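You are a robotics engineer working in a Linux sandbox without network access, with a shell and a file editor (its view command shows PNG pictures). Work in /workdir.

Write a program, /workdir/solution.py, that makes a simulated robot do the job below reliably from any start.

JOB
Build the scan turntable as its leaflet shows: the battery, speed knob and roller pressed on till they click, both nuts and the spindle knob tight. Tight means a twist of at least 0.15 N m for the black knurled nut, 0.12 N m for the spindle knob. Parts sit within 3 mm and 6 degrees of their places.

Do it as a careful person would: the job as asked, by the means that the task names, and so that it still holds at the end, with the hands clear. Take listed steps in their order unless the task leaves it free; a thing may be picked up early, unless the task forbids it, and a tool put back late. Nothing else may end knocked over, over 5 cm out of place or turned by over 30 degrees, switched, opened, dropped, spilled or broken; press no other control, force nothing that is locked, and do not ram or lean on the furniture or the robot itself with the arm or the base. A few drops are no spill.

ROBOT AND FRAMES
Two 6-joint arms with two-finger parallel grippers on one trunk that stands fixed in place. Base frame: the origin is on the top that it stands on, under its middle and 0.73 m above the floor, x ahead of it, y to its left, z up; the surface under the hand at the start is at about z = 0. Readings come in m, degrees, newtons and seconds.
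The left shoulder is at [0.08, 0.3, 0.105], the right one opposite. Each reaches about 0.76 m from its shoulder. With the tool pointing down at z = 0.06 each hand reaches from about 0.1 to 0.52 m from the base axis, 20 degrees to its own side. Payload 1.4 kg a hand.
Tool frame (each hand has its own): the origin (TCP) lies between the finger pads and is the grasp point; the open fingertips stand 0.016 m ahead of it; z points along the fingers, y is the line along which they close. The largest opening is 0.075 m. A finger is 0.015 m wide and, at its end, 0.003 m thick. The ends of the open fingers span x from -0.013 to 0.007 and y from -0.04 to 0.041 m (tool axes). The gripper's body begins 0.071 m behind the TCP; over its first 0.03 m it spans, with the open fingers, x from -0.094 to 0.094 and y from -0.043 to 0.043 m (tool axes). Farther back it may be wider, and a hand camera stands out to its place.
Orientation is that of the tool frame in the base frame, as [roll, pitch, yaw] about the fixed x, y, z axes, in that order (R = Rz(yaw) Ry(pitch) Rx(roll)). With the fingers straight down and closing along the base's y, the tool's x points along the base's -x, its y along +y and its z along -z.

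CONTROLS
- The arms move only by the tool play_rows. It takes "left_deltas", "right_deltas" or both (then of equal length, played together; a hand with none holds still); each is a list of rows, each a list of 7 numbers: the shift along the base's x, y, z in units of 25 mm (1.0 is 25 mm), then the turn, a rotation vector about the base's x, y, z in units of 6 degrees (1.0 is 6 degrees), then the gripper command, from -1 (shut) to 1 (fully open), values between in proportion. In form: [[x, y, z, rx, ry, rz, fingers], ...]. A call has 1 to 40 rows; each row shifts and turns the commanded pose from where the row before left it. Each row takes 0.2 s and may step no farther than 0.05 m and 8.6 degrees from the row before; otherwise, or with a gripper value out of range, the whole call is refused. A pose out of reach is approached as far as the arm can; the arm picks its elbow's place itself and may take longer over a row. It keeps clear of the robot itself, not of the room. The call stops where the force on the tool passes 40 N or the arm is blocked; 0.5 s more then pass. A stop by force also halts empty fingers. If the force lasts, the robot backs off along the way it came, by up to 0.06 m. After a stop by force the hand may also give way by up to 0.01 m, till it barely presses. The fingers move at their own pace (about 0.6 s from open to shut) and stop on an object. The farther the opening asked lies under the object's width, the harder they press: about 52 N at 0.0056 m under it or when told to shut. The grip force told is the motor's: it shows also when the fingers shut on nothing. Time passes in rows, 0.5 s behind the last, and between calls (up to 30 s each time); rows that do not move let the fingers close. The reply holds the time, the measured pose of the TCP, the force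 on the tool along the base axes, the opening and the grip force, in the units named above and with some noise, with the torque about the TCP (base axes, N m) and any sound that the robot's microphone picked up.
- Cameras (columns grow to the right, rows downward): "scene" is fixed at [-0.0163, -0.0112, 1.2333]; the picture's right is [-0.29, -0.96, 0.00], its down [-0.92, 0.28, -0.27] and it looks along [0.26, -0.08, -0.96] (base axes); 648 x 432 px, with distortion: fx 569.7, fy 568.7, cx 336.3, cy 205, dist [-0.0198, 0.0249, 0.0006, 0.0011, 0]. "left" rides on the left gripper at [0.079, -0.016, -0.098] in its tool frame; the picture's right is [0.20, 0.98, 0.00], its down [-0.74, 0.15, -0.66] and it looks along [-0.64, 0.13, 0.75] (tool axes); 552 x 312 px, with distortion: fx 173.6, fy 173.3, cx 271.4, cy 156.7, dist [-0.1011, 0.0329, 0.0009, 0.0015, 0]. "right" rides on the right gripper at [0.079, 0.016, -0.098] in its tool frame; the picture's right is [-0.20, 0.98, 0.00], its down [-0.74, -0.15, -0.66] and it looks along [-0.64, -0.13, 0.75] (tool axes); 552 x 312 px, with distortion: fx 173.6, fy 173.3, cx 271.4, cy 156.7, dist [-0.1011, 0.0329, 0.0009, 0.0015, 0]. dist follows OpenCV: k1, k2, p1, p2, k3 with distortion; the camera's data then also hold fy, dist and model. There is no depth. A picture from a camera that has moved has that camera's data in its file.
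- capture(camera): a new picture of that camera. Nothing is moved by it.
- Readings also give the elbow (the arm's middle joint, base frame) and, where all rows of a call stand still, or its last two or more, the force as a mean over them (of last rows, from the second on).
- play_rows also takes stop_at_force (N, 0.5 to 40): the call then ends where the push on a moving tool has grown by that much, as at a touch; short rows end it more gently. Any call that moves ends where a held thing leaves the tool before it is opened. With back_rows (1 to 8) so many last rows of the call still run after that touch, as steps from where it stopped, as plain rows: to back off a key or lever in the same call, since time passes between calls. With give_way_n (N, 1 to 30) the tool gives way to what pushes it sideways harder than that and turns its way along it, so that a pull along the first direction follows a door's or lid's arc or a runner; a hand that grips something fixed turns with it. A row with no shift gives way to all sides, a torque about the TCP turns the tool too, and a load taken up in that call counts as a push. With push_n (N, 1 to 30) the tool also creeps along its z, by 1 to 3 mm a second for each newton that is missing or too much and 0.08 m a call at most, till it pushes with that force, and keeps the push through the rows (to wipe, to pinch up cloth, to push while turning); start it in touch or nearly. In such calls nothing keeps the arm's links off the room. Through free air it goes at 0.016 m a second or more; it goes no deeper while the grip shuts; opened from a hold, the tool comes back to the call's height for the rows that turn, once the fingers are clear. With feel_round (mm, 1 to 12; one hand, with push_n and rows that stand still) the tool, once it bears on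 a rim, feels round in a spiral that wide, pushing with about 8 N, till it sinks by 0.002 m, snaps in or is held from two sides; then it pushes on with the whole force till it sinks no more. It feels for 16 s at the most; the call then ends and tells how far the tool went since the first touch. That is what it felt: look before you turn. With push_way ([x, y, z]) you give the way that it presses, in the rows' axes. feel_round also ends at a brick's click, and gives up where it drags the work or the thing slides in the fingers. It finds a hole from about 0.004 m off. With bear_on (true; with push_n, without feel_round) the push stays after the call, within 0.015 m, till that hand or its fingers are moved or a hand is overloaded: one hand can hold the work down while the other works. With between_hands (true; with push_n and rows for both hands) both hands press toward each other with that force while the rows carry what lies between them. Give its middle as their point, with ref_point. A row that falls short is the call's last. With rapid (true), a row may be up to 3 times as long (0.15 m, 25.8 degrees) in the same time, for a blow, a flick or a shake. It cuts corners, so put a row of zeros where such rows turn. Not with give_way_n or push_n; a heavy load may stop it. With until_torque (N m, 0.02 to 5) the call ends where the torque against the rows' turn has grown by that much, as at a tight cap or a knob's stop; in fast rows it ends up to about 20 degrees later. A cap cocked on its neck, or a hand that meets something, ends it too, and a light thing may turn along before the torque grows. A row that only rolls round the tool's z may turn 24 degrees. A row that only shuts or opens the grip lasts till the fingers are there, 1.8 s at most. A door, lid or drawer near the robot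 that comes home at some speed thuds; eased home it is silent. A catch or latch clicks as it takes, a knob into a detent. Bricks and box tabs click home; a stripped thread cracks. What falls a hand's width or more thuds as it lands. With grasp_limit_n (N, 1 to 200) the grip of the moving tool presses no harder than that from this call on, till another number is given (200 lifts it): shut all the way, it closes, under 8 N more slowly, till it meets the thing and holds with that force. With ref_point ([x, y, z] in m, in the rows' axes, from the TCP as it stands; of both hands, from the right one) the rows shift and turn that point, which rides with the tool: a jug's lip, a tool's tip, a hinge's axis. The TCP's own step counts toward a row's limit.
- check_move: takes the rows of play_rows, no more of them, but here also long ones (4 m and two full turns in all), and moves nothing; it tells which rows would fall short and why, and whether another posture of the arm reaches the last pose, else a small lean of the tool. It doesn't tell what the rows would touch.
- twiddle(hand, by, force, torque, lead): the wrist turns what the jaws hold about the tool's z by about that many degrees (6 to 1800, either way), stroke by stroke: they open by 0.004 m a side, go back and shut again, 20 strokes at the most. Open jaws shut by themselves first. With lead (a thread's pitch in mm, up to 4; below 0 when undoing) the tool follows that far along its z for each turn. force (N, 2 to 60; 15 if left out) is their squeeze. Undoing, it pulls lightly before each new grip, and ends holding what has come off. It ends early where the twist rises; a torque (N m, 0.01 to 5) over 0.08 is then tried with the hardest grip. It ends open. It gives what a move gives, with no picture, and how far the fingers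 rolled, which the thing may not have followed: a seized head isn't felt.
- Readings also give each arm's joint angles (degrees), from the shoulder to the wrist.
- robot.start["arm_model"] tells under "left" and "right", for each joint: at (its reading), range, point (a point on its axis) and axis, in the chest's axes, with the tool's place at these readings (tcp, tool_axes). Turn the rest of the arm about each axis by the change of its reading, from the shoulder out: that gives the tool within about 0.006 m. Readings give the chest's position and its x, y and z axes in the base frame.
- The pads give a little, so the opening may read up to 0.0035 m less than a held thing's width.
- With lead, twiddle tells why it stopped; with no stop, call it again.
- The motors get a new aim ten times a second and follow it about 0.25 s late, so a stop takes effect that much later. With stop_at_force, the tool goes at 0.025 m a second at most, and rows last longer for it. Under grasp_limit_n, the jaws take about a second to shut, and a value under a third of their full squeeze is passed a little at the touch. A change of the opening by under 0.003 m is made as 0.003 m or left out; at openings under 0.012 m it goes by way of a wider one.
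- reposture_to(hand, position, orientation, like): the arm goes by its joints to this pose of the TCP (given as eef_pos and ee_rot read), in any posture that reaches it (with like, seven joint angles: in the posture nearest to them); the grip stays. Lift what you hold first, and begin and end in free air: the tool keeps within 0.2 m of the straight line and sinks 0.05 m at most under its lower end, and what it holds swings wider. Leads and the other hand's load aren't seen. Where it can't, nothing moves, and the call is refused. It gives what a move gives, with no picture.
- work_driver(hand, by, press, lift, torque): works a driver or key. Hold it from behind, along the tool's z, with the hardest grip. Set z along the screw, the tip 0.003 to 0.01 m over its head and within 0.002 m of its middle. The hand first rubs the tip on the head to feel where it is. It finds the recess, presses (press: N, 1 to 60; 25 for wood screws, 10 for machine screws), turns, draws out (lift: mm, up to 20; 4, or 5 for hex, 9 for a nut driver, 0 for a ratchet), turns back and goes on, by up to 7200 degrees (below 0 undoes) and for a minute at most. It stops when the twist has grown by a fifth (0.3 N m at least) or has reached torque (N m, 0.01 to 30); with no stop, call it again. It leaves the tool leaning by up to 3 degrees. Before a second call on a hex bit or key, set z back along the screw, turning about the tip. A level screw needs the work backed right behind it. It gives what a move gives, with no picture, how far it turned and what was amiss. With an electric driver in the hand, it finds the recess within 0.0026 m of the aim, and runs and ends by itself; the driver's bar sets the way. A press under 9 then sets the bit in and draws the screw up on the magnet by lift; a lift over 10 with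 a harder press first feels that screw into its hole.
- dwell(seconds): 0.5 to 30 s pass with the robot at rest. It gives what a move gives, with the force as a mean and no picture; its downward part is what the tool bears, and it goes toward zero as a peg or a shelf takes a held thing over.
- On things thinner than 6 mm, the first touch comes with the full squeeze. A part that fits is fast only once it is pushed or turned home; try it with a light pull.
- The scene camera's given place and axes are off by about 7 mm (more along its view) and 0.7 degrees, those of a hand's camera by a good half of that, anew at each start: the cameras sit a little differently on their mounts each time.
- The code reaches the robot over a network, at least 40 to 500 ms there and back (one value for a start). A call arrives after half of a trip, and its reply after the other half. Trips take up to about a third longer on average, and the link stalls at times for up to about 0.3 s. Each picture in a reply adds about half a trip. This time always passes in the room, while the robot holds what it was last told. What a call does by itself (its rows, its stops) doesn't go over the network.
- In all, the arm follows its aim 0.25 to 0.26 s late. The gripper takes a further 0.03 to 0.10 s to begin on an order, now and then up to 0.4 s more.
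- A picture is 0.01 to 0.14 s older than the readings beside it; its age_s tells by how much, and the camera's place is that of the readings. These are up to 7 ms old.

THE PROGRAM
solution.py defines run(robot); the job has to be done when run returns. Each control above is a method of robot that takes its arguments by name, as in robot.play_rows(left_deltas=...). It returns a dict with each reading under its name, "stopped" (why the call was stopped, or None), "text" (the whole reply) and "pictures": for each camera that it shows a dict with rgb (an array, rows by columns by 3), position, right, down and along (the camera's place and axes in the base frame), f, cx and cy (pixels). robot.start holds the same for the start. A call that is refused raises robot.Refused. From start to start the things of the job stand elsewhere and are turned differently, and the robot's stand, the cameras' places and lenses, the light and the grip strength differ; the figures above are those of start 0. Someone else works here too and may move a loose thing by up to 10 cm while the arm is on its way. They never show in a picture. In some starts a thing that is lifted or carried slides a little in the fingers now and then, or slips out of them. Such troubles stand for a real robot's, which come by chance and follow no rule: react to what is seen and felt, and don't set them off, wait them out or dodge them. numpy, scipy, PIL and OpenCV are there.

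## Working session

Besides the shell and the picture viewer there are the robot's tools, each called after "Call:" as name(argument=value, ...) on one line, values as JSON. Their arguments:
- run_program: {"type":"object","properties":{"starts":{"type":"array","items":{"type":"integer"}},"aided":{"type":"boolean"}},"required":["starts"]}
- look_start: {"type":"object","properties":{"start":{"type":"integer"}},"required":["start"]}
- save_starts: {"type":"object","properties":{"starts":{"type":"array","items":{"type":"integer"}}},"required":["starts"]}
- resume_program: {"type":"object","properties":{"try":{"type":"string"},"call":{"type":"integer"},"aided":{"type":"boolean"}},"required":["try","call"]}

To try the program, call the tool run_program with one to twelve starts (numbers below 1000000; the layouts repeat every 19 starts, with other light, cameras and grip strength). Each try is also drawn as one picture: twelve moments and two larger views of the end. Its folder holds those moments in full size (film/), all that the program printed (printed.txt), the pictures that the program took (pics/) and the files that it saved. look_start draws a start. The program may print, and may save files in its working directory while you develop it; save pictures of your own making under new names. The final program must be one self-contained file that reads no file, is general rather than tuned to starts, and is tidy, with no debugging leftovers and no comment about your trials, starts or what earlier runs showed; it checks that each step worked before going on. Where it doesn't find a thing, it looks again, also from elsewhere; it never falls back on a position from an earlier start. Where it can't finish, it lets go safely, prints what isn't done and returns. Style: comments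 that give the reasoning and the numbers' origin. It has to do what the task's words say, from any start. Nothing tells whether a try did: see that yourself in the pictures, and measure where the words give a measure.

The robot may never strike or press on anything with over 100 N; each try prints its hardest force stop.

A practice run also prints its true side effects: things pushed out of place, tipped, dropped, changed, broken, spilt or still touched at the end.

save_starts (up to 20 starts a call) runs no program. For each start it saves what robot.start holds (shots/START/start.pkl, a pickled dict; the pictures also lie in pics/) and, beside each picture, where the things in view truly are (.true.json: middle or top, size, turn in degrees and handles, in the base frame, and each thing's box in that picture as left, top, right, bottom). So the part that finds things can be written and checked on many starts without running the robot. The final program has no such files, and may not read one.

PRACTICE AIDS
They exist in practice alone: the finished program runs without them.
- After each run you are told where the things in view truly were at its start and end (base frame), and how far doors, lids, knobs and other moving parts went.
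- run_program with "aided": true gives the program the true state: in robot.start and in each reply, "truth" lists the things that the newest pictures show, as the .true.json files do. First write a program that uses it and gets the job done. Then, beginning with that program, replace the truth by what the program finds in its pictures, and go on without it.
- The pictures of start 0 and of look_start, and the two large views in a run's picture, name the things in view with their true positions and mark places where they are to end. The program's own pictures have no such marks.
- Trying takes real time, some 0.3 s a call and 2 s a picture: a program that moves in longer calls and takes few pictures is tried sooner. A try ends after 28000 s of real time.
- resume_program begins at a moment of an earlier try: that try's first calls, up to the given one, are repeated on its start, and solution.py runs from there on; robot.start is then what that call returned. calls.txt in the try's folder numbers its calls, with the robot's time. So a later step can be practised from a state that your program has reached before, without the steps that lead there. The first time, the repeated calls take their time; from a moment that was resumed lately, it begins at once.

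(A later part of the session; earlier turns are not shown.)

```bash
cd /workdir/dev; cat src/e_scan.py src/c_kit.py
```

```text
# ---------------------------------------------------------------------------
# Finding things: each kind is drawn into the picture, to see where it explains the colours.
# ---------------------------------------------------------------------------

# A tone is log brightness, log red over green, and log blue over green, all counted from the
# mat's, so that exposure and colour cast drop out.  These are the measured tones of upper faces.
TONES = {'white': (0.5, 0.31, 0.1), 'chrome': (0.2, 0.3, 0.1), 'metal': (0.05, 0.28, 0.11), 'grey': (-0.25, 0.28, 0.17),
         'dark': (-0.6, 0.24, 0.12), 'black': (-0.75, 0.23, 0.13), 'hole': (-1, 0.25, 0.12),
         'blue': (-0.22, -0.05, 0.62), 'green': (-0.25, -0.38, -0.28), 'print': (0.15, 0.08, -0.05),
         'yellow': (-0.05, 0.5, -1.1), 'orange': (-0.15, 0.98, -0.41), 'copper': (-0.1, 0.75, -0.25),
         'red': (-0.38, 1.41, 0.23), 'wood': (0.05, 0.57, -0.25), 'mirror': (0.28, 0.14, 0.07)}
SHADE = np.array([-0.4, -0.1, -0.05])  # What a side face differs by.
TONE_WEIGHTS = np.float32([1, 2.5, 2.5])  # Brightness varies 2.5 times as much as hue does.


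def grown(mask, pixels):
    return cv2.dilate(mask.astype(np.uint8), cv2.getStructuringElement(cv2.MORPH_ELLIPSE, (2 * pixels + 1,) * 2)) > 0


class Sighting(Thing):
    """`gain` is how much of the picture's difference from bare mat the thing explains;
    `quality`, up to 1, how fully it does so, and how clear of other things it stands.  `worth`
    is how far it is believed, and `doubt` the covariance of its pose once its edges were fitted."""

    def __init__(self, shape, place, gain=0.0, quality=0.5):
        super().__init__(shape, place)
        self.gain, self.quality, self.worth, self.doubt = gain, quality, quality, None


class Scan:
    """The tones of a view, but for the pixels that the `known` convex pieces cover."""
    BORDER = 4

    def __init__(self, view, known=()):
        self.view = view = copy.copy(view)
        view.blind = view.blind.copy()
        for piece in known:
            view.blank(piece, 1)
        tones = np.log(view.rgb + 12) @ np.float32([[1 / 3, 1, 0], [1 / 3, -1, -1], [1 / 3, 0, 1]])
        green = (tones[..., 1] < -0.15) & (np.abs(tones[..., 2] + 0.13) < 0.15)
        self.tones = tones - np.median(tones[green], 0) if green.any() else tones
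        # Shadows only darken the mat; glare brightens it and washes out its colour.
        light, red, blue = cv2.split(cv2.GaussianBlur(self.tones, (0, 0), 0.8))
        yellow = (blue < -0.5) & (np.abs(red - 0.3) < 0.35) & (light > -0.38)
        self.open = np.float32((view.blind == 0) & ~self.yellow_line(yellow))
        self.mat = self.open * ((np.abs(blue) < 0.11) & (red > -0.17) & (light > -0.7)
                                & (red < np.interp(light, [-0.7, 0, 0.4], [0.06, 0.11, 0.23])))
        pure = self.open * ~grown(self.mat == 0, 1)
        self.backdrop = (cv2.GaussianBlur(self.tones * pure[..., None], (0, 0), 6)
                         / (cv2.GaussianBlur(pure, (0, 0), 6)[..., None] + 0.01))
        self.excess = (self.tones - self.backdrop) * TONE_WEIGHTS * self.open[..., None]

    def yellow_line(self, yellow):
        """The pixels of the line on the mat.  The idler's hub is yellow too, but only 35 mm wide."""
        labels = ndimage.label(yellow)[0]
        corners = [[[across.start, down.start], [across.stop, down.stop]] for down, across in ndimage.find_objects(labels)]
        long = [label for label, ends in enumerate(corners, 1) if length(np.subtract(*self.view.on_plane(ends))) > 0.08]
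        return grown(np.isin(labels, long), 2)

    def draw(self, shape, place):
        """A patch with the thing's tones times their cover, the cover, and the patch's corner."""
        faces = []
        for solid, piece in zip(shape.solids, Thing(shape, place).pieces):
            # Of a ball, or of a solid that does not stand level, most of what shows faces up.
            level, tone = abs(place[2, 2]) > 0.9 and not isinstance(solid, Ball), np.array(TONES[solid.colour])
            top = [(piece[piece[:, 2] > piece[:, 2].max() - MM], tone)]
            faces.append([(piece, tone + SHADE * level)] + top * int(level))
        faces = sum(sorted(faces, key=lambda solid: -length(solid[0][0].mean(0) - self.view.eye)), [])
        faces += [(carry(place, points), TONES[colour]) for points, colour in shape.patches if place[2, 2] > 0.9]
        pixels = self.view.project(np.vstack([points for points, _ in faces]))
        low = np.floor(pixels.min(0)).astype(int) - self.BORDER
        size = np.minimum(np.ceil(pixels.max(0)).astype(int) + self.BORDER + 1 - low, self.view.size)
        fine = 3 if size.max() < 50 else 1
        patch = np.zeros((*size[::-1] * fine, 4), np.float32)
        outlines = np.split(((pixels - low + 0.5) * fine).astype(np.int32), np.cumsum([len(points) for points, _ in faces]))
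        for outline, (_, tone) in zip(outlines, faces):
            cv2.fillConvexPoly(patch, cv2.convexHull(outline), (*tone, 1))
        patch = cv2.GaussianBlur(cv2.resize(patch, size, interpolation=cv2.INTER_AREA), (0, 0), 0.7)
        return patch[..., :3], patch[..., 3], low

    @staticmethod
    def window(image, low, high):
        """Part of an image; it is zero beyond the image's edges."""
        return cv2.warpAffine(image, np.float32([[1, 0, -low[0]], [0, 1, -low[1]]]), high - low, flags=cv2.INTER_NEAREST)

    def is_bare(self, thing, share=0.65):
        """Whether the picture shows the mat where this thing would be."""
        _, cover, low = self.draw(thing.shape, thing.pose)
        return (self.window(self.mat, low, low + cover.shape[::-1]) * cover).sum() > share * cover.sum()

    def match(self, shape, place, reach, count=1):
        """The best sightings of a thing within `reach` pixels of this place."""
        tones, cover, low = self.draw(shape, place)
        high = low + cover.shape[::-1]
        excess, visible, mat = (self.window(image, low - reach, high + reach) for image in (self.excess, self.open, self.mat))
        expected = (tones - cover[..., None] * self.window(self.backdrop, low, high).mean((0, 1))) * TONE_WEIGHTS
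        power, body = (expected * expected).sum(2), cover > 0.1
        rim = grown(body, 3) & ~grown(body, 1)
        total = lambda image, kernel: cv2.matchTemplate(image, kernel.astype(np.float32), cv2.TM_CCORR)
        gain = 2 * total(excess, expected) - total(visible, power)
        quality = (gain / np.maximum(total((excess * excess).sum(2), body), 0.6 * power.sum() + 1e-3)
                   * np.minimum(1, total(mat, rim) / np.maximum(0.85 * total(visible, rim), 0.5 * rim.sum() + 1)))
        score = np.maximum(gain, 0) * quality
        rows, columns = np.nonzero(score == cv2.dilate(score, np.ones((7, 7))))
        best = np.argsort(-quality[rows, columns])[:count]
        middle = carry(place, shape.middle[None])
        moved = self.view.on_plane(self.view.project(middle) + np.c_[columns[best], rows[best]] - reach, middle[0, 2])
        return [Sighting(shape, shifted(place, shift), gain[at], quality[at])
                for shift, at in zip(moved - middle, zip(rows[best], columns[best]))]

    def search(self, shape, postures, wanted, tile=64, least=0.45):
        """Sightings of a shape in any of these postures, wherever `wanted` holds for its middle.
        Within a tile of the picture a thing looks much the same, wherever it is."""
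        found = []
        for corner in itertools.product(*(range(0, size, tile) for size in self.view.size)):
            corners = corner + tile * np.array([[0.5, 0.5], [0, 0], [0, 1], [1, 0], [1, 1]])
            spots = self.view.on_plane(corners, carry(postures[0], shape.middle[None])[0, 2])
            if wanted(spots).any() and self.window(self.open - self.mat, *corners[1::3].astype(int)).sum() > 8:
                for posture in postures:
                    for seen in self.match(shape, shifted(posture, spots[0] * [1, 1, 0]), tile // 2 + 2, 3):
                        if seen.quality > least - 0.2 and wanted(seen.pose[:3, 3]):
                            found += self.match(shape, seen.pose, 3)
        return [seen for seen in found if seen.quality > least]

    def evidence(self, colours, solids):
        """For each pixel, from -1 to 1, how much better one of these colours explains it than the mat does,
        with these solids (convex pieces and their colours) on it.  A face may be lit or in the shade."""
        expected = self.backdrop.copy()
        for piece, colour in sorted(solids, key=lambda solid: solid[0][:, 2].max()):
            cv2.fillConvexPoly(expected, cv2.convexHull(self.view.project(piece).round().astype(np.int32)), TONES[colour])
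        misfit = lambda tones: length(np.maximum(np.abs(self.tones - tones - SHADE / 2) - np.abs(SHADE) / 2, 0) * TONE_WEIGHTS)
        behind, own = (1 - self.mat) * misfit(expected), np.min([misfit(TONES[colour]) for colour in colours], 0)
        return cv2.GaussianBlur(np.float32(self.open * (behind - own) / np.maximum(behind + own, 0.3)), (0, 0), 0.7)

    def strangers(self, things):
        """Blocks over the patches that are neither mat, nor the yellow line, nor one of these things.
        Larger patches than the platter's are floor or wall."""
        labels = ndimage.label(ndimage.binary_opening((self.open > self.mat) & (self.tones[..., 2] > -0.4), np.ones((3, 3))))[0]
        for thing in things:
            pixels = np.clip(self.view.project(np.vstack(thing.pieces)), 0, self.view.size - 1).astype(int)
            labels[np.isin(labels, labels[pixels[:, 1], pixels[:, 0]])] = 0
        patches = [np.argwhere(labels == label)[:, ::-1] for label in np.unique(labels)[1:]]
        return [self.view.on_plane(pixels, 10 * MM) + 15 * MM * UP for pixels in patches if 20 < len(pixels) < 4000]


def overlap(a, b):
    """Whether two things on the table would take up the same room."""
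    ends = [np.vstack(thing.pieces)[:, :2].astype(np.float32) / MM for thing in (a, b)]
    return cv2.intersectConvexConvex(*map(cv2.convexHull, ends))[0] > 20


def likeliest(sightings):
    """The best sightings that can all be true at once."""
    kept = []
    for seen in sorted(sightings, key=lambda seen: -seen.gain * seen.quality):
        if not any(overlap(seen, other) for other in kept):
            kept.append(seen)
    return kept


def skin(kind, count=240):
    """For each solid of a part: evenly strewn points on its outside, their normals, and its colours."""
    hulls = [ConvexHull(piece) for piece in kind.pieces]
    for solid, hull in zip(kind.solids, hulls):
        corners = hull.points[hull.simplices]
        areas = length(np.cross(corners[:, 1] - corners[:, 0], corners[:, 2] - corners[:, 0]))
        faces = np.searchsorted(np.cumsum(areas), np.arange(0, areas.sum(), 2 * sum(h.area for h in hulls) / count))
        points, normals = (RANDOM.dirichlet([1, 1, 1], len(faces))[..., None] * corners[faces]).sum(1), hull.equations[faces, :3]
        outside = ~np.any([other.hides(points, 1 * MM * normals + 1e-9) for other in kind.solids], 0)
        prints = [colour for _, colour in kind.patches if colour != 'hole']
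        yield points[outside], normals[outside], [solid.colour.replace('mirror', 'metal')] + prints


def find_stray(kind, scans, solids, others, near, reach):
    """A part that lies anyhow within `reach` of a point, from pictures of it from several sides.  Random
    poses are bred toward those that cover most of its colours in all of them; the edges choose among the best."""
    maps = [(scan.view, points, normals, scan.evidence(colours, solids)) for points, normals, colours in skin(kind) for scan in scans]

    def cover(places):
        total = 0
        for view, points, normals, image in maps:
            facing = np.maximum(unit(carry(inverse(places), view.eye[None])) @ normals.T, 0)[:, 0]
            total += (facing * sample(image, view.project(carry(places, points)))).sum(1)
        return 4 * total / sum(len(points) for _, points, _, _ in maps)  # A body's mean outline is a quarter of its skin.

    # Each family starts with another posture and heading.  Most parts rest level, on the mat or on the plate.
    level = [raised(posture, height) for posture in kind.rests for height in (0, PLATE * MM)]
    free = [raised(kind.resting(yaw, lean), 5 * MM) for yaw in kind.sides for lean in (30, 75, 115)]
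    options = []
    for postures, sway, bonus in (level, 0.1, 0.1), (free, 1, 0):
        places = (standing(*near[:2], np.arange(0, 360, 45)[:, None] * DEG) @ np.array(postures)).reshape(-1, 1, 4, 4)
        places = places @ pose(kind.middle)
        width = np.array([reach / 2, reach / 2, 0.012 * sway, 15 * DEG * sway, 15 * DEG * sway, 20 * DEG])
        for count in 400, 100, 60, 60, 40, 40:
            steps = width * RANDOM.normal(size=(len(places), count, 6))
            places = np.concatenate([places, nudged(places[:, RANDOM.integers(places.shape[1], size=count)], steps)], 1)
            worth = cover(places.reshape(-1, 4, 4) @ pose(-kind.middle)).reshape(places.shape[:2])
            places = np.take_along_axis(places, np.argsort(-worth)[:, :4, None, None], 1)
            width = np.minimum(width, [8 * MM] * 3 + [30 * DEG] * 3) * 0.65
        for place in places[np.argsort(-worth.max(1))[:5], 0] @ pose(-kind.middle):
            doubt = spread(np.array([2, 2, 1 + sway]) * MM, np.array([6 * sway, 6 * sway, 6]) * DEG, arm=-place[:3, :3] @ kind.middle)
            matches = []
            for scan in scans:
                fit = search_fit(scan.view, kind, place, doubt, others)
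                place, doubt, matches = fit.pose, fit.doubt + spread(0.7 * MM, 0.5 * DEG), matches + [fit.match]
            options.append(Sighting(kind, place, cover(place[None])[0] + bonus, np.mean(matches)))
            options[-1].doubt = doubt
    note('stray', options=[(o.gain, o.quality, o.pose) for o in options])  # DEV
    return max(options, key=lambda option: option.gain + option.quality)


# ---------------------------------------------------------------------------
# The kit.  Sizes were measured by fitting these shapes to close pictures from all sides.
# ---------------------------------------------------------------------------

def thirds(radius, middle=0.0):
    return [(middle + radius * np.cos(a), radius * np.sin(a)) for a in np.radians([0, 120, 240])]


# Places on the base plate, whose x runs from the battery's end to the turntable's (mm).
FRAME, PINS, MOTOR_RING, AXLE, SPINDLE = (-88.6, 38), (-88.8, -34.5), (-29.6, 0), (1.2, 0), (52, 0)
STUDS = [(-29.6, -43.1), (-29.6, 43.1)]
POST_RINGS = thirds(48.2, SPINDLE[0])
PLATE = 13.5


def stepped_pin(at, *steps):
    """A pin on the plate, from the radius and the top of each of its steps."""
    lows = [PLATE] + [top for _, top in steps]
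    return [Cylinder(radius, low, top, 'metal', at=at) for (radius, top), low in zip(steps, lows)]


BASE = Shape(
    [Box((250, 140), 2.7, PLATE, 'dark', sign=1), Cylinder(17.3, PLATE, 25.2, 'metal', at=MOTOR_RING, sign=-1)]
    + [Cylinder(2.2, PLATE, 21, 'yellow', at=(PINS[0] + x, PINS[1]), sign=-1) for x in (-14, 14)]
    + [Cylinder(13.3, PLATE, 25.1, 'metal', at=at, sign=-1) for at in POST_RINGS]
    + [solid for at in STUDS for solid in stepped_pin(at, (6.4, 58), (2.7, 76.8))]
    + stepped_pin(AXLE, (6.7, 43.4), (3.9, 61.3)) + stepped_pin(SPINDLE, (9.1, 43.6), (5, 87.6), (2.4, 97.2)),
    rings=[(*MOTOR_RING, 14.1, 25.2, 1)] + [(*at, 9.3, 25.1, 1) for at in POST_RINGS],
    frames=[(*FRAME, 61.2, 39.5, 18.7, -1), (*FRAME, 53.4, 31.9, 18.7, 1)], pitch=3)


class Kind(Shape):
    """A kind of part.  It is gripped `level` above its foot, across one of its `widths` (along
    its y and, if there are two, along its x), or anyhow if the grip is `round`.  Turned by
    `period` degrees it is the same."""

    def __init__(self, name, solids, level, widths, round=True, period=15, **marks):
        super().__init__(solids, **marks)
        self.name, self.level, self.period = name, level * MM, period
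        self.grips = {yaw: widths[0] * MM for yaw in range(0, 360, 15)} if round else {
            yaw + half: width * MM for yaw, width in zip((0, 90), widths) for half in (0, 180) if width}
        # The turns in which it is looked for; a long thing takes finer ones.
        self.upright = standing(0, 0, np.arange(0, period, 15 if self.radius > 0.04 else 30) * DEG)
        # The lines about which it may tip over, and the postures in which it stays; a flat part doesn't stay on edge.
        self.sides = [0] if round else [0, 90]
        lying = [min((self.resting(yaw, lean) for lean in range(84, 97)), key=lambda rest: carry(rest, self.middle[None])[0, 2])
                 for yaw in self.sides]
        self.rests = [np.eye(4)] + lying * bool(self.height > 0.6 * np.ptp(self.hull[:, :2], axis=0).min())

    def resting(self, yaw, lean):
        """The part on the table, tipped by `lean` about the line along which grips of this yaw close."""
        rotation = about(1, lean * DEG) @ about(2, -yaw * DEG)
        return pose(-(rotation @ self.middle) * [1, 1, 0] - (self.hull @ rotation[2]).min() * UP, rotation)


CONTROLLER = Kind('speed controller', [Box((45.7, 35.6), 0.6, 17.5, 'blue'), Cylinder(5.7, 17.5, 20.4, 'metal'),
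                                       Cylinder(2.8, 20.4, 30.3, 'metal')], 12.5, (36, 46), round=False, period=180)
BATTERY = Kind('battery', [Box((51.4, 29.4), 0.8, 19, 'green')], 15.5, (30, 52), round=False, period=180,
               patches=[Box((42, 15), 19, 19, 'print')])
MOTOR = Kind('motor', [Cylinder(13.1, 0, 12.1, 'mirror'), Cylinder(13.2, 12.1, 23.3, 'copper'),
                       Cylinder(13.2, 23.3, 26.5, 'metal'), Cylinder(1.9, 26.5, 37.9, 'metal')], 24, (26,))
SPEED_KNOB = Kind('speed knob', [Cylinder(9.8, 0.5, 14.5, 'white')], 9, (20,))
ROLLER = Kind('roller', [Cylinder(7.9, 0.4, 11.8, 'orange')], 9, (16,))
IDLER = Kind('idler', [Cylinder(22.2, 0.8, 11.8, 'black')], 9, (44,),
             rings=[(0, 0, 17.3, 11.8, -1), (0, 0, 5, 11.8, 1)], patches=[Cylinder(17.3, 11.8, 11.8, 'yellow')])
DRUM = Kind('drum', [Cylinder(28.2, 1, 12.1, 'white'), Cylinder(16.1, 12.1, 22.1, 'white')], 20.5, (32,),
            rings=[(0, 0, 5.6, 22.1, 1)])
POST = Kind('ball post', [Cylinder(8.85, 0.3, 44.1, 'dark'), Ball(5.45, 46.9, 'chrome')], 33, (18,))
BRIDGE = Kind('bridge', [Box((25.8, 110.3), 0, 10.1, 'red')], 8.5, (0, 26), round=False, period=180,
              rings=[(0, y, 4.1, 10.1, 1) for _, y in STUDS])
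NUT = Kind('nut', [Cylinder(7, 0, 4, 'black'), Cylinder(10.9, 4, 15.8, 'black')], 12, (22,), rings=[(0, 0, 3.1, 15.8, 1)])
BOSSES = thirds(48)
PLATTER = Kind('platter', [Cylinder(64, 0.5, 6, 'grey'), Cylinder(15, 6, 22, 'grey')]
               + [Cylinder(7.8, 6, 15.3, 'grey', at=at) for at in BOSSES], 17.5, (30,), period=120,
               rings=[(0, 0, 5.6, 22, 1)] + [(*at, 4.3, 15.3, 1) for at in BOSSES])
SPINDLE_KNOB = Kind('spindle knob', [Cylinder(16.7, 0.5, 14, 'mirror'), Cylinder(16.5, 14, 15, 'metal')], 9, (33,))
PEG = Kind('marker peg', [Cylinder(3.8, 0.2, 9, 'blue'), Cylinder(6.25, 9, 31, 'blue'), Ball(7.75, 36.1, 'white')], 27, (15,))


class Step:
    """A part and its place, `at` (mm) on the base or on the part that is its `host`.  Heights are
    of the part's foot above the table: it meets nothing above `top`, is reckoned at `rim` when it
    bears on the pin or the hole's mouth, goes in from up to `play` off, and ends at `seat`.  Some
    go in by only a short `lead` before they have to be pressed or screwed."""

    def __init__(self, kind, at, top, rim, seat, play, finish=None, host=None, lead=0):
        self.kind, self.at, self.finish, self.host = kind, np.array(at) * MM, finish, host
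        self.top, self.rim, self.seat, self.play, self.lead = np.array([top, rim, seat, play, lead]) * MM


# The leaflet's steps, in its order.
STEPS = [Step(CONTROLLER, PINS, 22, 21.2, 14, 0.9),
         Step(BATTERY, FRAME, 20.5, 18.6, 14, 1.3, 'click', lead=3),
         Step(MOTOR, MOTOR_RING, 26.5, 25.2, 14, 1.5),
         Step(SPEED_KNOB, (0, 0), 45, 44, 35, 0.9, 'click', CONTROLLER),
         Step(ROLLER, (0, 0), 53.5, 53.0, 44, 0.9, 'click', MOTOR),
         Step(IDLER, AXLE, 61.5, 60.4, 44, 1.1),
         Step(DRUM, SPINDLE, 97, 87, 44, 1.3),
         *[Step(POST, at, 26.5, 25.1, 14, 1.2) for at in POST_RINGS],
         Step(BRIDGE, MOTOR_RING, 77, 75.8, 58, 1.5),
         *[Step(NUT, at, 77, 76.3, 68, 1.5, 'screw', lead=2.8) for at in STUDS],
         Step(PLATTER, SPINDLE, 97, 87, 66, 1.3),
         Step(SPINDLE_KNOB, SPINDLE, 97, 96.7, 89.5, 1.5, 'screw', lead=2),
         *[Step(PEG, at, 82.5, 81.2, 72, 1.0, host=PLATTER) for at in BOSSES]]
KINDS = list(dict.fromkeys(step.kind for step in STEPS))
```

```bash
cd /workdir/dev; cat src/f_arm.py
```

```text
# ---------------------------------------------------------------------------
# Driving an arm.
# ---------------------------------------------------------------------------

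WIDEST = 0.075
PINCH = np.array([1, 0, 11]) * MM  # The middle of the pads' ends, 5 mm behind the fingertips.
# Friction keeps each joint this far behind its command (measured by reversing small steps).
SLACK = np.radians([0.25, 0.6, 0.5, 0.55, 0.43, 0.38])
# N m per radian that a joint is held off its command (from the readings while pressing on the base).
STIFFNESS = np.array([80, 80, 80, 10, 10, 10])
# Swung outward and raised, an arm is out of the other's way and of the scene camera's view.
PARKED = np.radians([-70, -10, 75, 80, 90, 0])
LINK_RADIUS = 0.04
ROW_UNITS = np.repeat([25 * MM, 6 * DEG], 3)
ROW_GRAIN = np.repeat([0.1 * MM, 0.01 * DEG], 3)  # The robot rounds each row so; unheeded, that adds up to centimetres.
# With the elbow bent less than this, the hand strays centimetres from its readings unless the elbow moves slowly.
STRAIGHT = 42 * DEG
OUT_OF_REACH = 'out of reach'


class Arm:
    """Joint angles are those that the motors read.  `motors` turns them into the poses in which the
    robot reads and is commanded, `link` into true poses, as calibration has found them."""

    def __init__(self, robot, side):
        self.robot, self.side = robot, side
        self.link = self.motors = Linkage(robot.start['arm_model'][side], np.array(robot.start['chest position']))
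        self.sounds = ''         # All that has been heard since this was last emptied.
        self.read(robot.start)
        self.mount = self.told_mount = inverse(self.tool) @ View(robot.start['pictures'][side]).told
        self.take_stand()
        self.bias = np.zeros(6)  # What it takes beyond the slack to bring the joints to their goal.
        self.span = WIDEST       # The opening that is asked for.

    def take_stand(self):
        """At first and after each stop, the robot's command is where the arm stands."""
        self.command = self.motors.forward(self.joints)  # The rows only ever shift it.
        self.aim = self.joints   # The same as motor angles.
        self.goal = self.joints  # What the joints should read by now.
        self.lag = np.zeros(6)   # The way in which each joint last moved.

    def read(self, reply):
        value = lambda name: np.array(reply[f'{self.side}_{name}'], float)
        self.joints = np.radians(value('joint angles'))[JOINTS]
        self.sharpen(pose(value('eef_pos'), Rotation.from_euler('xyz', value('ee_rot'), degrees=True).as_matrix()))
        self.force, self.torque, self.opening = value('wrist_force'), value('ft_torque'), float(value('opening'))
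        self.sounds += str(reply.get('heard') or '')

    def sharpen(self, told):
        """The joint angles are rounded more coarsely than the tool's pose."""
        finer = self.motors.inverse(told)
        if np.all(np.abs(finer - self.joints) < 10 * DEG):
            self.joints = finer

    @property
    def tool(self):
        return self.link.forward(self.joints)

    @property
    def sent(self):
        """Where the tool was last sent."""
        return self.link.forward(self.goal)

    @property
    def held_up(self):
        """How far the tool stands above where it was sent: a measure of how hard it presses."""
        return self.tool[2, 3] - self.sent[2, 3]

    def pieces(self, with_hand):
        """Convex pieces that cover the arm, with the plate that it stands on."""
        tool, points, _ = self.link.frames(self.joints)
        foot, ball = points[0] * [1, 1, 0], Ball(1.4 * LINK_RADIUS / MM, 0, 'dark').surface(0.02)
        ends = [*points[1:5 if with_hand else 4]]
        links = [np.vstack([a + ball, b + ball]) for a, b in zip(ends, ends[1:])]
        hand = [carry(tool, piece) for piece in hand_pieces(self.opening)]
        return [foot + block((-40, 40), (-104, 104), (0, 4))] + links + hand * with_hand

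    def reaches(self, joints, margin=3 * DEG):
        return self.link.room(joints) > margin

    def bend(self, joints):
        """The elbow's angle, as it reads or as the true pose of the tool needs it, whichever is less."""
        return np.minimum(joints, np.nan_to_num(self.motors.inverse(self.link.forward(joints))))[..., 2]

    def course(self, aims, pace):
        """Motor angles for the rows that lead through these aims, `pace` times as long as they may be.
        A fast move ends softly, or the arm would swing in the next picture."""
        course = [self.aim]
        for aim in aims:
            ends = self.motors.forward(np.linspace(course[-1], aim, 9))
            steps = 8 * gap(ends[1:], ends[:-1])
            count = max(length(steps[:, :3]).max() / 0.046, length(steps[:, 3:]).max() / (8.2 * DEG),
                        np.abs(aim - course[-1]).max() / (9 * DEG)) / pace
            course += list(np.linspace(course[-1], aim, max(1, int(np.ceil(count))) + 1)[1:])
        counts = 1 + np.abs(np.diff(np.minimum(self.bend(np.array(course)), STRAIGHT))) // (1.5 * DEG)
        course[1:] = [aim for a, b, count in zip(course, course[1:], counts) for aim in np.linspace(a, b, int(count) + 1)[1:]]
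        while np.abs(course[-1] - course[-2])[:4].max() > 2 * DEG:
            course.insert(-1, (course[-2] + course[-1]) / 2)
        return np.array(course[1:])

    def rows(self, course, span):
        """A row for each of these motor angles, and the command after them."""
        rows, command = [], self.command
        for tool in self.motors.forward(course):
            step = np.round(gap(tool, command) / ROW_GRAIN) * ROW_GRAIN
            command = nudged(command, step)
            rows.append([*map(float, step / ROW_UNITS), 2 * span / WIDEST - 1])
        return rows, command

    def admits(self, joints, span, margin=10 * MM):
        """Asks the robot whether it would let the hand come down into this posture, and this far to
        each side on the way, or finds that too near its body."""
        sides = margin * np.array([[1, 0, 0], [0, 1, 0], [-1, 0, 0], [0, -1, 0]])
        stages = [self.lifted(joints, height) for height in (0.12, 0.08, 0.05, 0)]
        near = self.link.inverse(shifted(self.link.forward(np.array(stages))[:, None], sides)).reshape(-1, 6)
        course = np.vstack([np.linspace(self.aim, stages[0], 18)[1:], near[self.reaches(near) & (near[:, 2] > 20 * DEG)]])
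        return 'fall short' not in self.robot.check_move(**{f'{self.side}_deltas': self.rows(course, span)[0]})['text']

    def drive(self, aims, pace, **options):
        """Gives why the robot stopped short of the last of these motor angles, or None."""
        rows, command = self.rows(self.course(aims, pace), self.span)
        for first in range(0, len(rows), 40):
            reply = self.robot.play_rows(**{f'{self.side}_deltas': rows[first:first + 40]}, **options)
            self.read(reply)
            if reply['stopped'] or OUT_OF_REACH in reply['text']:
                self.take_stand()
                return reply['stopped'] or OUT_OF_REACH
        self.command, self.aim = command, aims[-1]
        return None

    def attempt(self, path, pace=0.3, **options):
        """Moves through these joint angles, commanding each joint ahead by its slack.  Gives why
        the robot stopped short, or None."""
        path, aims = np.atleast_2d(path), []
        if not np.all(self.reaches(path, -3 * DEG)):
            raise Setback(f'the {self.side} arm cannot reach there')
        for goal in path:
            self.lag = np.where(np.abs(goal - self.goal) > 0.06 * DEG, np.sign(goal - self.goal), self.lag)
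            self.goal = goal
            aims.append(goal + self.bias + SLACK * self.lag)
        return self.drive(aims, pace, **options)

    def follow(self, path, pace=0.3):
        way = np.vstack([self.goal, path])
        stop = self.attempt(path, pace)
        if stop == OUT_OF_REACH:  # Too near the robot's body, where only the way back is sure to be free.
            self.attempt(way[np.argmin(from_line(self.joints[None], way[:-1], way[1:]))::-1], pace)
        if stop:
            raise Setback(stop)

    def slide(self, *tools, step=8 * MM, pace=0.3):
        """Moves the tool in straight lines through these poses, by at most `step` a row.  At the end
        of the arm's reach, the way is cut short where it would stretch the elbow."""
        way = [self.sent]
        for tool in tools:
            run = gap(tool, way[-1])
            count = 1 + int(max(length(run[:3]), 0.1 * length(run[3:])) / step)
            way += list(nudged(way[-1], np.linspace(0, 1, count + 1)[1:, None] * run))
        path = self.link.inverse(np.array(way[1:]))
        self.follow(np.vstack([path[:-1][path[:-1, 2] > 15 * DEG], path[-1]]), pace)

    def rise(self, height):
        """Goes straight up from where the tool stands, as far as the arm can."""
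        path = self.link.inverse(raised(self.tool, np.linspace(0, height, 2 + int(height / (8 * MM)))))
        path = path[np.logical_and.accumulate(self.reaches(path, 0) & (path[:, 2] > 15 * DEG))]
        stop = len(path) and self.attempt(path)
        if stop and stop != OUT_OF_REACH:
            raise Setback(stop)

    def pressing(self, joints, point, force):
        """The goals with which these postures press straight down on a point that the tool bears on.  A
        goal straight below it would also push sideways, as the wrist is so much softer than the arm."""
        goals = joints - force * self.link.jacobian(joints, point[None])[..., 2, :] / STIFFNESS
        return np.clip(goals, self.link.low + 2 * DEG, self.link.high - 2 * DEG)

    def push(self, point, force):
        self.follow([self.pressing(self.joints, point, force)] * 3, 0.2)

    def softness(self, point):
        """How far below a point that the tool sticks on the command must lie, for each newton."""
        rates = self.link.jacobian(self.joints, point[None])[:3]
        return 1 / np.linalg.inv(rates / STIFFNESS @ rates.T)[2, 2]

    def relax(self):
        """Takes the pressure off what the tool bears on."""
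        self.goal, self.lag = self.joints, np.zeros(6)
        self.follow(self.goal)

    def set_fingers(self, span):
        self.span = float(np.clip(span, 0, WIDEST))
        self.follow(self.goal)

    def learn(self):
        """In free air, takes what the joints lack of their goal into the bias.  Each move scatters by
        0.2 degrees in every joint, so misses of that size count only half; friction explains 1.6 at most."""
        miss = self.goal - self.joints
        self.bias = np.clip(self.bias + miss - 0.5 * np.clip(miss, -0.4 * DEG, 0.4 * DEG), -1.6 * DEG, 1.6 * DEG)

    def dip(self, tool, drop):
        """Lowers the tool into a pose from `drop` above it.  Friction makes small corrections jump; but after
        a little swing to the side every joint comes the same way each time, so that the miss repeats."""
        over = raised(tool, max(drop, self.sent[2, 3] - tool[2, 3]))
        side = 2 * MM * self.link.frames(self.joints)[2][1]
        self.slide(raised(self.sent, over[2, 3] - self.sent[2, 3]), shifted(over, side), over, tool, step=6 * MM)

    def land(self, tool, drift):
        """Dips the open fingers till they are in this pose, allowing for the `drift` so far.  Gives the new drift."""
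        for _ in range(4):
            self.dip(shifted(tool, -drift), 10 * MM)
            miss = (self.tool - tool)[:3] @ np.r_[PINCH, 1]
            drift = np.clip(drift + 0.7 * miss, -10 * MM, 10 * MM)
            note('land', miss=miss, drift=drift, bend=self.bend(self.joints))  # DEV
            if length(miss[:2]) < 1.5 * MM and abs(miss[2]) < 2 * MM:
                break
        return drift

    def look(self):
        """A picture from the hand, with the fingers masked."""
        for _ in range(3):  # A picture is older than its readings, so the arm must have come to rest.
            before, view = self.tool, View(self.robot.capture(camera=self.side)['pictures'][self.side])
            self.sharpen(view.told @ inverse(self.told_mount))
            if length(gap(self.tool, before)[:3]) < 2 * MM:
                break
        view.arm, view.joints, view.pose = self, self.joints, self.tool @ self.mount
        for piece in hand_pieces(self.opening):
            view.blank(carry(self.tool, piece), 3)
        return view

    def clearances(self, terrain, joints, opening, load=np.zeros((0, 3))):
        """For each of a stack of postures, the room around each of the balls that fill the hand
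        (its tips first) and the arm's links, and around the points of a load."""
        tool, points, _ = self.link.frames(joints)
        hand = np.vstack([finger_balls(opening), body_balls(self.mount[:3, 3]), np.c_[load, np.zeros(len(load))]])
        middles = carry(tool, hand[:, :3])
        # The robot halts a hand 30 to 70 mm from the middle of its own upper arm, so room there counts half.
        own = (np.minimum(from_line(middles, points[..., 1, :], points[..., 2, :]),
                          from_line(middles, points[..., 1, :], points[..., 0, :] * [1, 1, 0])) - hand[:, 3] - 0.025) / 2
        shares = [(1, 0.7)] + [(2, share) for share in np.linspace(0, 1, 6)] + [(3, 1)]
        links = np.stack([points[..., i, :] * (1 - s) + points[..., i + 1, :] * s for i, s in shares], -2)
        return np.concatenate([np.minimum(terrain.distance(middles) - hand[:, 3], own),
                               terrain.distance(links) - LINK_RADIUS], -1)

    def lifted(self, joints, height):
        """The posture with the TCP straight above at this height; the tool leans outward if it has to."""
        tool = self.link.forward(joints)
        if tool[2, 3] >= height:
            return joints
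        outward = -self.link.frames(joints)[2][1]
        tools = pose([*tool[:2, 3], height], turn(np.radians(np.arange(0, 76, 3))[:, None] * outward) @ tool[:3, :3])
        options = self.link.inverse(tools)
        options = options[self.reaches(options, 1 * DEG)]
        options = options[self.bend(options) > STRAIGHT - 4 * DEG] if len(options) else options
        return options[0] if len(options) else joints

    def route(self, terrain, goal, load=np.zeros((0, 3)), floor=0.0, margin=0.018):
        """Joint angles of a clear way to a goal: up to `floor` at least, across and down, as low as will
        do.  Near its ends a way may be as tight as they are.  Gives the way and how much room it lacks."""
        best = None
        for height in np.r_[floor, np.arange(max(floor, 0.03) + 0.02, 0.28, 0.03)]:
            sides = []
            for end in self.goal, goal:
                low = self.link.forward(end)[2, 3]
                sides.append([end] + [self.lifted(end, z) for z in np.arange(height, low + 0.005, -0.03)[::-1]])
            way = np.array(sides[0] + sides[1][::-1])
            fine = np.vstack([np.linspace(a, b, 2 + int(np.abs(b - a).max() / (1.5 * DEG))) for a, b in zip(way, way[1:])])
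            clear = self.clearances(terrain, fine, self.span or self.opening, load)
            points = self.link.forward(fine)[:, :3, 3]
            needed = np.min([clear[i] - 2 * MM + 0.2 * length(points - points[i])[:, None] for i in (0, -1)], 0)
            lack = (np.minimum(needed, margin) - clear).max()
            if best is None or lack < best[1] - MM:
                best = way[1:], lack
            if lack <= 2 * MM:
                break
        return best

    def vantages(self, terrain, target, distances, margin, slants=(20,)):
        """Clear postures in which the camera sees a point from these distances, `slants` degrees off
        the tool's z (at 39 the fingers are in the way).  Gives them and the cameras' poses."""
        grid = np.meshgrid(np.arange(0, 360, 15), np.arange(-20, 61, 10), (-20, 0, 20), slants, distances)
        yaw, tilt, bank, slant, distance = (axis.ravel() for axis in grid)
        rotation = about(2, yaw * DEG) @ about(1, -tilt * DEG) @ about(0, bank * DEG) @ TOOL_DOWN
        sight = distance[:, None] * np.c_[-np.sin(slant * DEG), 0 * slant, np.cos(slant * DEG)] + self.mount[:3, 3]
        joints = self.link.inverse(pose(target - (rotation @ sight[..., None])[..., 0], rotation))
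        joints = joints[self.reaches(joints, 6 * DEG)]
        if len(joints):
            joints = joints[(self.clearances(terrain, joints, WIDEST).min(1) > margin) & (self.bend(joints) > STRAIGHT + 5 * DEG)]
        return joints, self.link.forward(joints) @ self.mount if len(joints) else np.zeros((0, 4, 4))
```

```bash
cd /workdir/dev; cat src/d_view.py; sed -n 20,129p src/a_head.py
```

```text
# ---------------------------------------------------------------------------
# Pictures, and fitting a shape's edges to one.
# ---------------------------------------------------------------------------

def sample(image, pixels):
    """Interpolated values of an image at an array of (column, row)."""
    grid = pixels.reshape(-1, pixels.shape[-2], 2).astype(np.float32)
    out = cv2.remap(image, grid, None, cv2.INTER_CUBIC, borderMode=cv2.BORDER_REPLICATE)
    return out.reshape(pixels.shape[:-1] + image.shape[2:])


class View:
    """A picture with its camera.  `pose` is the best guess of where the camera truly was, and
    `blind` marks the pixels in which the robot is in the way."""

    def __init__(self, picture):
        self.rgb = np.asarray(picture['rgb'], np.float32)
        left, _, right = np.linalg.svd(np.array([picture[k] for k in ('right', 'down', 'along')], float).T)
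        self.told = self.pose = pose(picture['position'], left @ right)
        self.focus = np.array([picture['f'], picture.get('fy', picture['f'])])
        self.centre = np.array([picture['cx'], picture['cy']])
        self.dist = np.array(picture.get('dist', np.zeros(5)), float)
        self.size = np.array(self.rgb.shape[1::-1])
        self.blind = np.zeros(self.rgb.shape[:2], np.uint8)
        self.arm = self.joints = None  # Of a hand's camera.

    @property
    def eye(self):
        return self.pose[:3, 3]

    def to_pixels(self, local):
        """Pixels of points in the camera's frame (OpenCV's lens model)."""
        x, y = (local[..., i] / np.maximum(local[..., 2], MM) for i in (0, 1))
        k1, k2, p1, p2, k3 = self.dist
        r2 = np.minimum(x * x + y * y, 4)  # Beyond the picture's corners the polynomial means nothing.
        gain = 1 + r2 * (k1 + r2 * (k2 + r2 * k3))
        bent = [x * gain + 2 * p1 * x * y + p2 * (r2 + 2 * x * x), y * gain + p1 * (r2 + 2 * y * y) + 2 * p2 * x * y]
        return np.stack(bent, -1) * self.focus + self.centre

    def project(self, points):
        return self.to_pixels((points - self.eye) @ self.pose[:3, :3])

    def on_plane(self, pixels, z=0.0):
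        """Where the pixels' sight lines meet a level plane (far away, if they don't)."""
        pixels = np.asarray(pixels, float)
        matrix = np.array([[self.focus[0], 0, self.centre[0]], [0, self.focus[1], self.centre[1]], [0, 0, 1]])
        flat = cv2.undistortPointsIter(pixels.reshape(-1, 1, 2), matrix, self.dist, None, None, (3, 20, 1e-6))
        rays = np.c_[flat[:, 0], np.ones(len(flat))] @ self.pose[:3, :3].T
        points = self.eye + rays * ((z - self.eye[2]) / np.minimum(rays[:, 2:], -1e-3))
        return points.reshape(pixels.shape[:-1] + (3,))

    def shows(self, pixels, border=3):
        inside = ((pixels >= border) & (pixels < self.size - 1 - border)).all(-1)
        whole = np.clip(pixels + 0.5, 0, self.size - 1).astype(int)
        return inside & (self.blind[whole[..., 1], whole[..., 0]] == 0)

    def blank(self, points, margin):
        """Marks the convex hull of these points, widened by `margin` pixels, as blind."""
        local = (points - self.eye) @ self.pose[:3, :3]
        pixels = self.to_pixels(local[local[:, 2] > 10 * MM])
        if len(pixels) > 2:
            hull = cv2.convexHull(np.clip(pixels, -5000, 5000).round().astype(np.int32))
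            cv2.fillConvexPoly(self.blind, hull, 1)
            cv2.polylines(self.blind, [hull], True, 1, 2 * margin)

    def edge_marks(self, shape, place, others=()):
        """The shape's edge points that show here: world points, their pixels, the edges' normals
        in the picture (pointing outward where the edge has a sign), and the signs."""
        rows = Thing(shape, place).edges(self.eye)
        points, ways = rows[:, :3], rows[:, 3:6]
        pixels = self.project(points)
        seen = self.shows(pixels)
        for other in others:
            seen[seen] = ~other.hides(points[seen], self.eye)
        points, pixels, ways = points[seen], pixels[seen], ways[seen]
        along = unit(self.project(points + 0.1 * MM * ways) - pixels)
        return points, pixels, along[:, ::-1] * [-1, 1], rows[seen, 6]

    def edge_profiles(self, pixels, normals, signs, reach):
        """Strength of the colour step across each mark, at offsets of up to `reach` pixels, and
        the local brightness, against which a step is weighed."""
        offsets = np.arange(-reach - 1, reach + 1.1, 0.5)
        line = pixels[:, None] + offsets[:, None] * normals[:, None]
        along = (normals[:, ::-1] * [-1, 1])[:, None]
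        colours = sum(sample(self.rgb, line + k * along) for k in (-1, 0, 1)) / 3
        step = (colours[:, 4:] - colours[:, :-4]) / 2
        strength = np.where(signs[:, None] == 0, np.sqrt((step * step).mean(2)),
                            np.maximum(signs[:, None] * step.mean(2), 0))
        return offsets[2:-2], strength, colours[:, 2:-2].mean(2) + 40

    def nearest_edges(self, pixels, normals, signs, reach):
        """For each mark the offset of the likeliest edge, and a weight from 0 to 1 for its clarity."""
        offsets, strength, level = self.edge_profiles(pixels, normals, signs, reach)
        before, here, after = strength[:, :-2], strength[:, 1:-1], strength[:, 2:]
        contrast = np.where((here >= before) & (here > after), here / level[:, 1:-1], 0)
        best = np.argmax(np.sqrt(contrast) * np.exp(-(offsets[1:-1] / reach) ** 2), 1)
        before, here, after, contrast = (a[np.arange(len(best)), best] for a in (before, here, after, contrast))
        vertex = 0.5 * (before - after) / np.minimum(before - 2 * here + after, -1e-6)
        # The grain of the pictures alone gives contrasts of about 0.015.
        return offsets[best + 1] + 0.5 * np.clip(vertex, -1, 1), np.clip((contrast - 0.015) / 0.05, 0, 1)

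    def pixel_rates(self, points, normals):
        """Pixels that each mark moves along its normal for a metre of shift in x, y and z."""
        moved = self.project(points + 0.01 * MM * np.eye(3)[:, None]) - self.project(points)
        return (moved * normals).sum(2).T / (0.01 * MM)


class Fit:
    """Pose of a shape as one view shows it.  `doubt` is the covariance of the guess (of a step
    about the shape's origin).  Gives `pose`, `info` (inverse covariance from the picture alone),
    `count` (edge points in view) and `match` (the share of them that lie on an edge)."""

    def __init__(self, view, shape, guess, doubt, others=(), reaches=(4, 3, 2, 2), start=None):
        self.pose, self.doubt = guess if start is None else start, doubt
        self.info, self.count, self.match = np.zeros((6, 6)), 0, 0.0
        prior = np.linalg.inv(doubt)
        for reach in reaches:
            points, pixels, normals, signs = view.edge_marks(shape, self.pose, others)
            self.count = len(points)
            if self.count < 10:
                self.match = 0.0
                return
            offsets, clarity = view.nearest_edges(pixels, normals, signs, reach)
            rates = view.pixel_rates(points, normals)
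            rates = np.c_[rates, np.cross(points - self.pose[:3, 3], rates)]
            # Neighbouring marks share their errors: all together count like 60 of 0.35 pixels each.
            worth = clarity * np.where(signs == 0, 0.6, 1) / (0.35 ** 2 * max(2, self.count / 60))
            away, step = gap(self.pose, guess), np.zeros(6)
            for scale in reach * np.array([1, 0.5, 0.33, 0.25, 0.25]):
                weights = worth / (1 + ((offsets - rates @ step) / scale) ** 2)
                self.info = rates.T @ (weights[:, None] * rates)
                step = np.linalg.solve(self.info + prior, rates.T @ (weights * offsets) - prior @ away)
            self.pose = nudged(self.pose, step)
            self.match = np.mean(np.minimum(2 * clarity, 1) * (np.abs(offsets - rates @ step) < 0.9))
        self.doubt = np.linalg.inv(self.info + prior)


def edge_scores(view, shape, guess, places, others=(), blur=1.0):
    """How well the shape's edges lie on the picture's, for each of a stack of poses near a guess."""
    points, _, normals, signs = view.edge_marks(shape, guess, others)
    if len(points) < 10:
        return np.zeros(len(places))
    soft = np.log(cv2.GaussianBlur(view.rgb, (0, 0), blur) + 40)
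    slopes = [cv2.Sobel(soft, -1, 1 - k, k) * (view.blind == 0)[..., None].astype(np.float32) / 8 for k in (0, 1)]
    keep = slice(None, None, 1 + len(points) // 400)
    points, normals, signs = carry(inverse(guess), points[keep]), normals[keep].astype(np.float32), signs[keep]
    scores = []
    for batch in np.array_split(places, 1 + len(places) // 500):
        pixels = view.project(carry(batch, points)).astype(np.float32)
        step = sum(cv2.remap(slopes[k], pixels, None, cv2.INTER_LINEAR) * normals[:, k, None] for k in (0, 1))
        value = np.where(signs == 0, 0.6 * np.sqrt((step * step).mean(2)), signs * step.mean(2))
        scores.append(np.clip(value * (1 + blur) / 0.12, -0.5, 1).mean(1))
    return np.concatenate(scores)


def search_fit(view, shape, guess, doubt, others=()):
    """A Fit from a guess that may be many pixels off: poses are drawn at random from the doubt,
    and then again more narrowly around the best of them."""
    draw = lambda count: RANDOM.multivariate_normal(np.zeros(6), doubt, count)
    rough = view.project(nudged(guess, draw(50))[:, :3, 3]).std(0).max()
    steps, width = 1.2 * draw(int(np.clip(12 * rough ** 2, 300, 5000))), min(0.5, 3 / rough)
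    for blur, kept in (1.8, 24), (1.4, 12), (1.0, 3):
        steps = steps[np.argsort(-edge_scores(view, shape, guess, nudged(guess, steps), others, blur))[:kept]]
        if kept > 3:
            steps, width = np.vstack([steps, steps.repeat(40, 0) + width * draw(40 * kept)]), width * 0.6
    return max((Fit(view, shape, guess, doubt, others, start=nudged(guess, step)) for step in steps),
               key=lambda fit: fit.match)
    """Something did not go as planned; the step has to be taken up anew."""


# ---------------------------------------------------------------------------
# Poses: 4 x 4 matrices; all helpers also take stacks of them.
# ---------------------------------------------------------------------------

def turn(vector):
    """Rotation matrix of a rotation vector."""
    vector = np.asarray(vector, float)
    flat = Rotation.from_rotvec(vector.reshape(-1, 3)).as_matrix()
    return flat.reshape(vector.shape[:-1] + (3, 3))


def turn_vector(matrix):
    """Rotation vector of a rotation matrix."""
    flat = Rotation.from_matrix(matrix.reshape(-1, 3, 3)).as_rotvec()
    return flat.reshape(matrix.shape[:-1])


def about(axis, angle):
    """Rotation about the x, y or z axis (0, 1, 2)."""
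    return turn(np.asarray(angle, float)[..., None] * np.eye(3)[axis])


def pose(position=(0, 0, 0), rotation=np.eye(3)):
    position = np.asarray(position, float)
    out = np.zeros(np.broadcast_shapes(position.shape[:-1], rotation.shape[:-2]) + (4, 4))
    out[..., :3, :3], out[..., :3, 3], out[..., 3, 3] = rotation, position, 1
    return out


def standing(x, y, yaw=0.0, z=0.0):
    """Pose of an upright thing."""
    return pose(np.stack(np.broadcast_arrays(x, y, z), -1), about(2, yaw))


def inverse(t):
    back = np.swapaxes(t[..., :3, :3], -1, -2)
    return pose(-(back @ t[..., :3, 3:])[..., 0], back)


def carry(t, points):
    """Points (n x 3) taken through a pose, or through each pose of a stack."""
    return points @ np.swapaxes(t[..., :3, :3], -1, -2) + t[..., None, :3, 3]


def shifted(t, shift):
    return pose(t[..., :3, 3] + shift, t[..., :3, :3])


def raised(t, height):
    return shifted(t, np.asarray(height)[..., None] * UP)


def nudged(t, step):
    """The pose shifted by step[:3] and turned about its own origin by step[3:]."""
    return pose(t[..., :3, 3] + step[..., :3], turn(step[..., 3:]) @ t[..., :3, :3])


def gap(a, b):
    """The step that nudges pose b into pose a."""
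    spin = turn_vector(a[..., :3, :3] @ np.swapaxes(b[..., :3, :3], -1, -2))
    return np.concatenate([a[..., :3, 3] - b[..., :3, 3], spin], -1)


def yaw_of(t):
    return np.arctan2(t[..., 1, 0], t[..., 0, 0])


def levelled(t, z=0.0):
    """The upright pose at this height that is nearest to a pose."""
    return standing(*t[:2, 3], yaw_of(t), z)


def lean_of(t):
    """Angle between a pose's z axis and the vertical."""
    return np.arccos(np.clip(t[..., 2, 2], -1, 1))


def wrapped(angle, period=2 * np.pi):
    return (angle + period / 2) % period - period / 2


def length(v):
    return np.linalg.norm(v, axis=-1)


def unit(v):
    return v / (length(v)[..., None] + 1e-12)


def lever(arm):
    """Matrix that turns a step about one point into the same step about a point `arm` from it."""
    out = np.eye(6)
    out[:3, 3:] = np.cross(np.eye(3), arm).T
    return out


def spread(shift, spin, axes=np.eye(3), arm=np.zeros(3)):
    """Covariance of a step, from the standard deviations of a shift along and a turn about these
    axes; the step is taken about a point `arm` from the middle of that turn."""
    root = lever(arm) @ np.kron(np.eye(2), axes) * np.r_[np.broadcast_to(shift, 3), np.broadcast_to(spin, 3)]
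    return root @ root.T


def from_line(points, start, end):
    """Distances of points from the straight piece between two others."""
    off, run = points - start[..., None, :], (end - start)[..., None, :]
    return length(off - np.clip((off * run).sum(-1) / ((run * run).sum(-1) + 1e-12), 0, 1)[..., None] * run)
```

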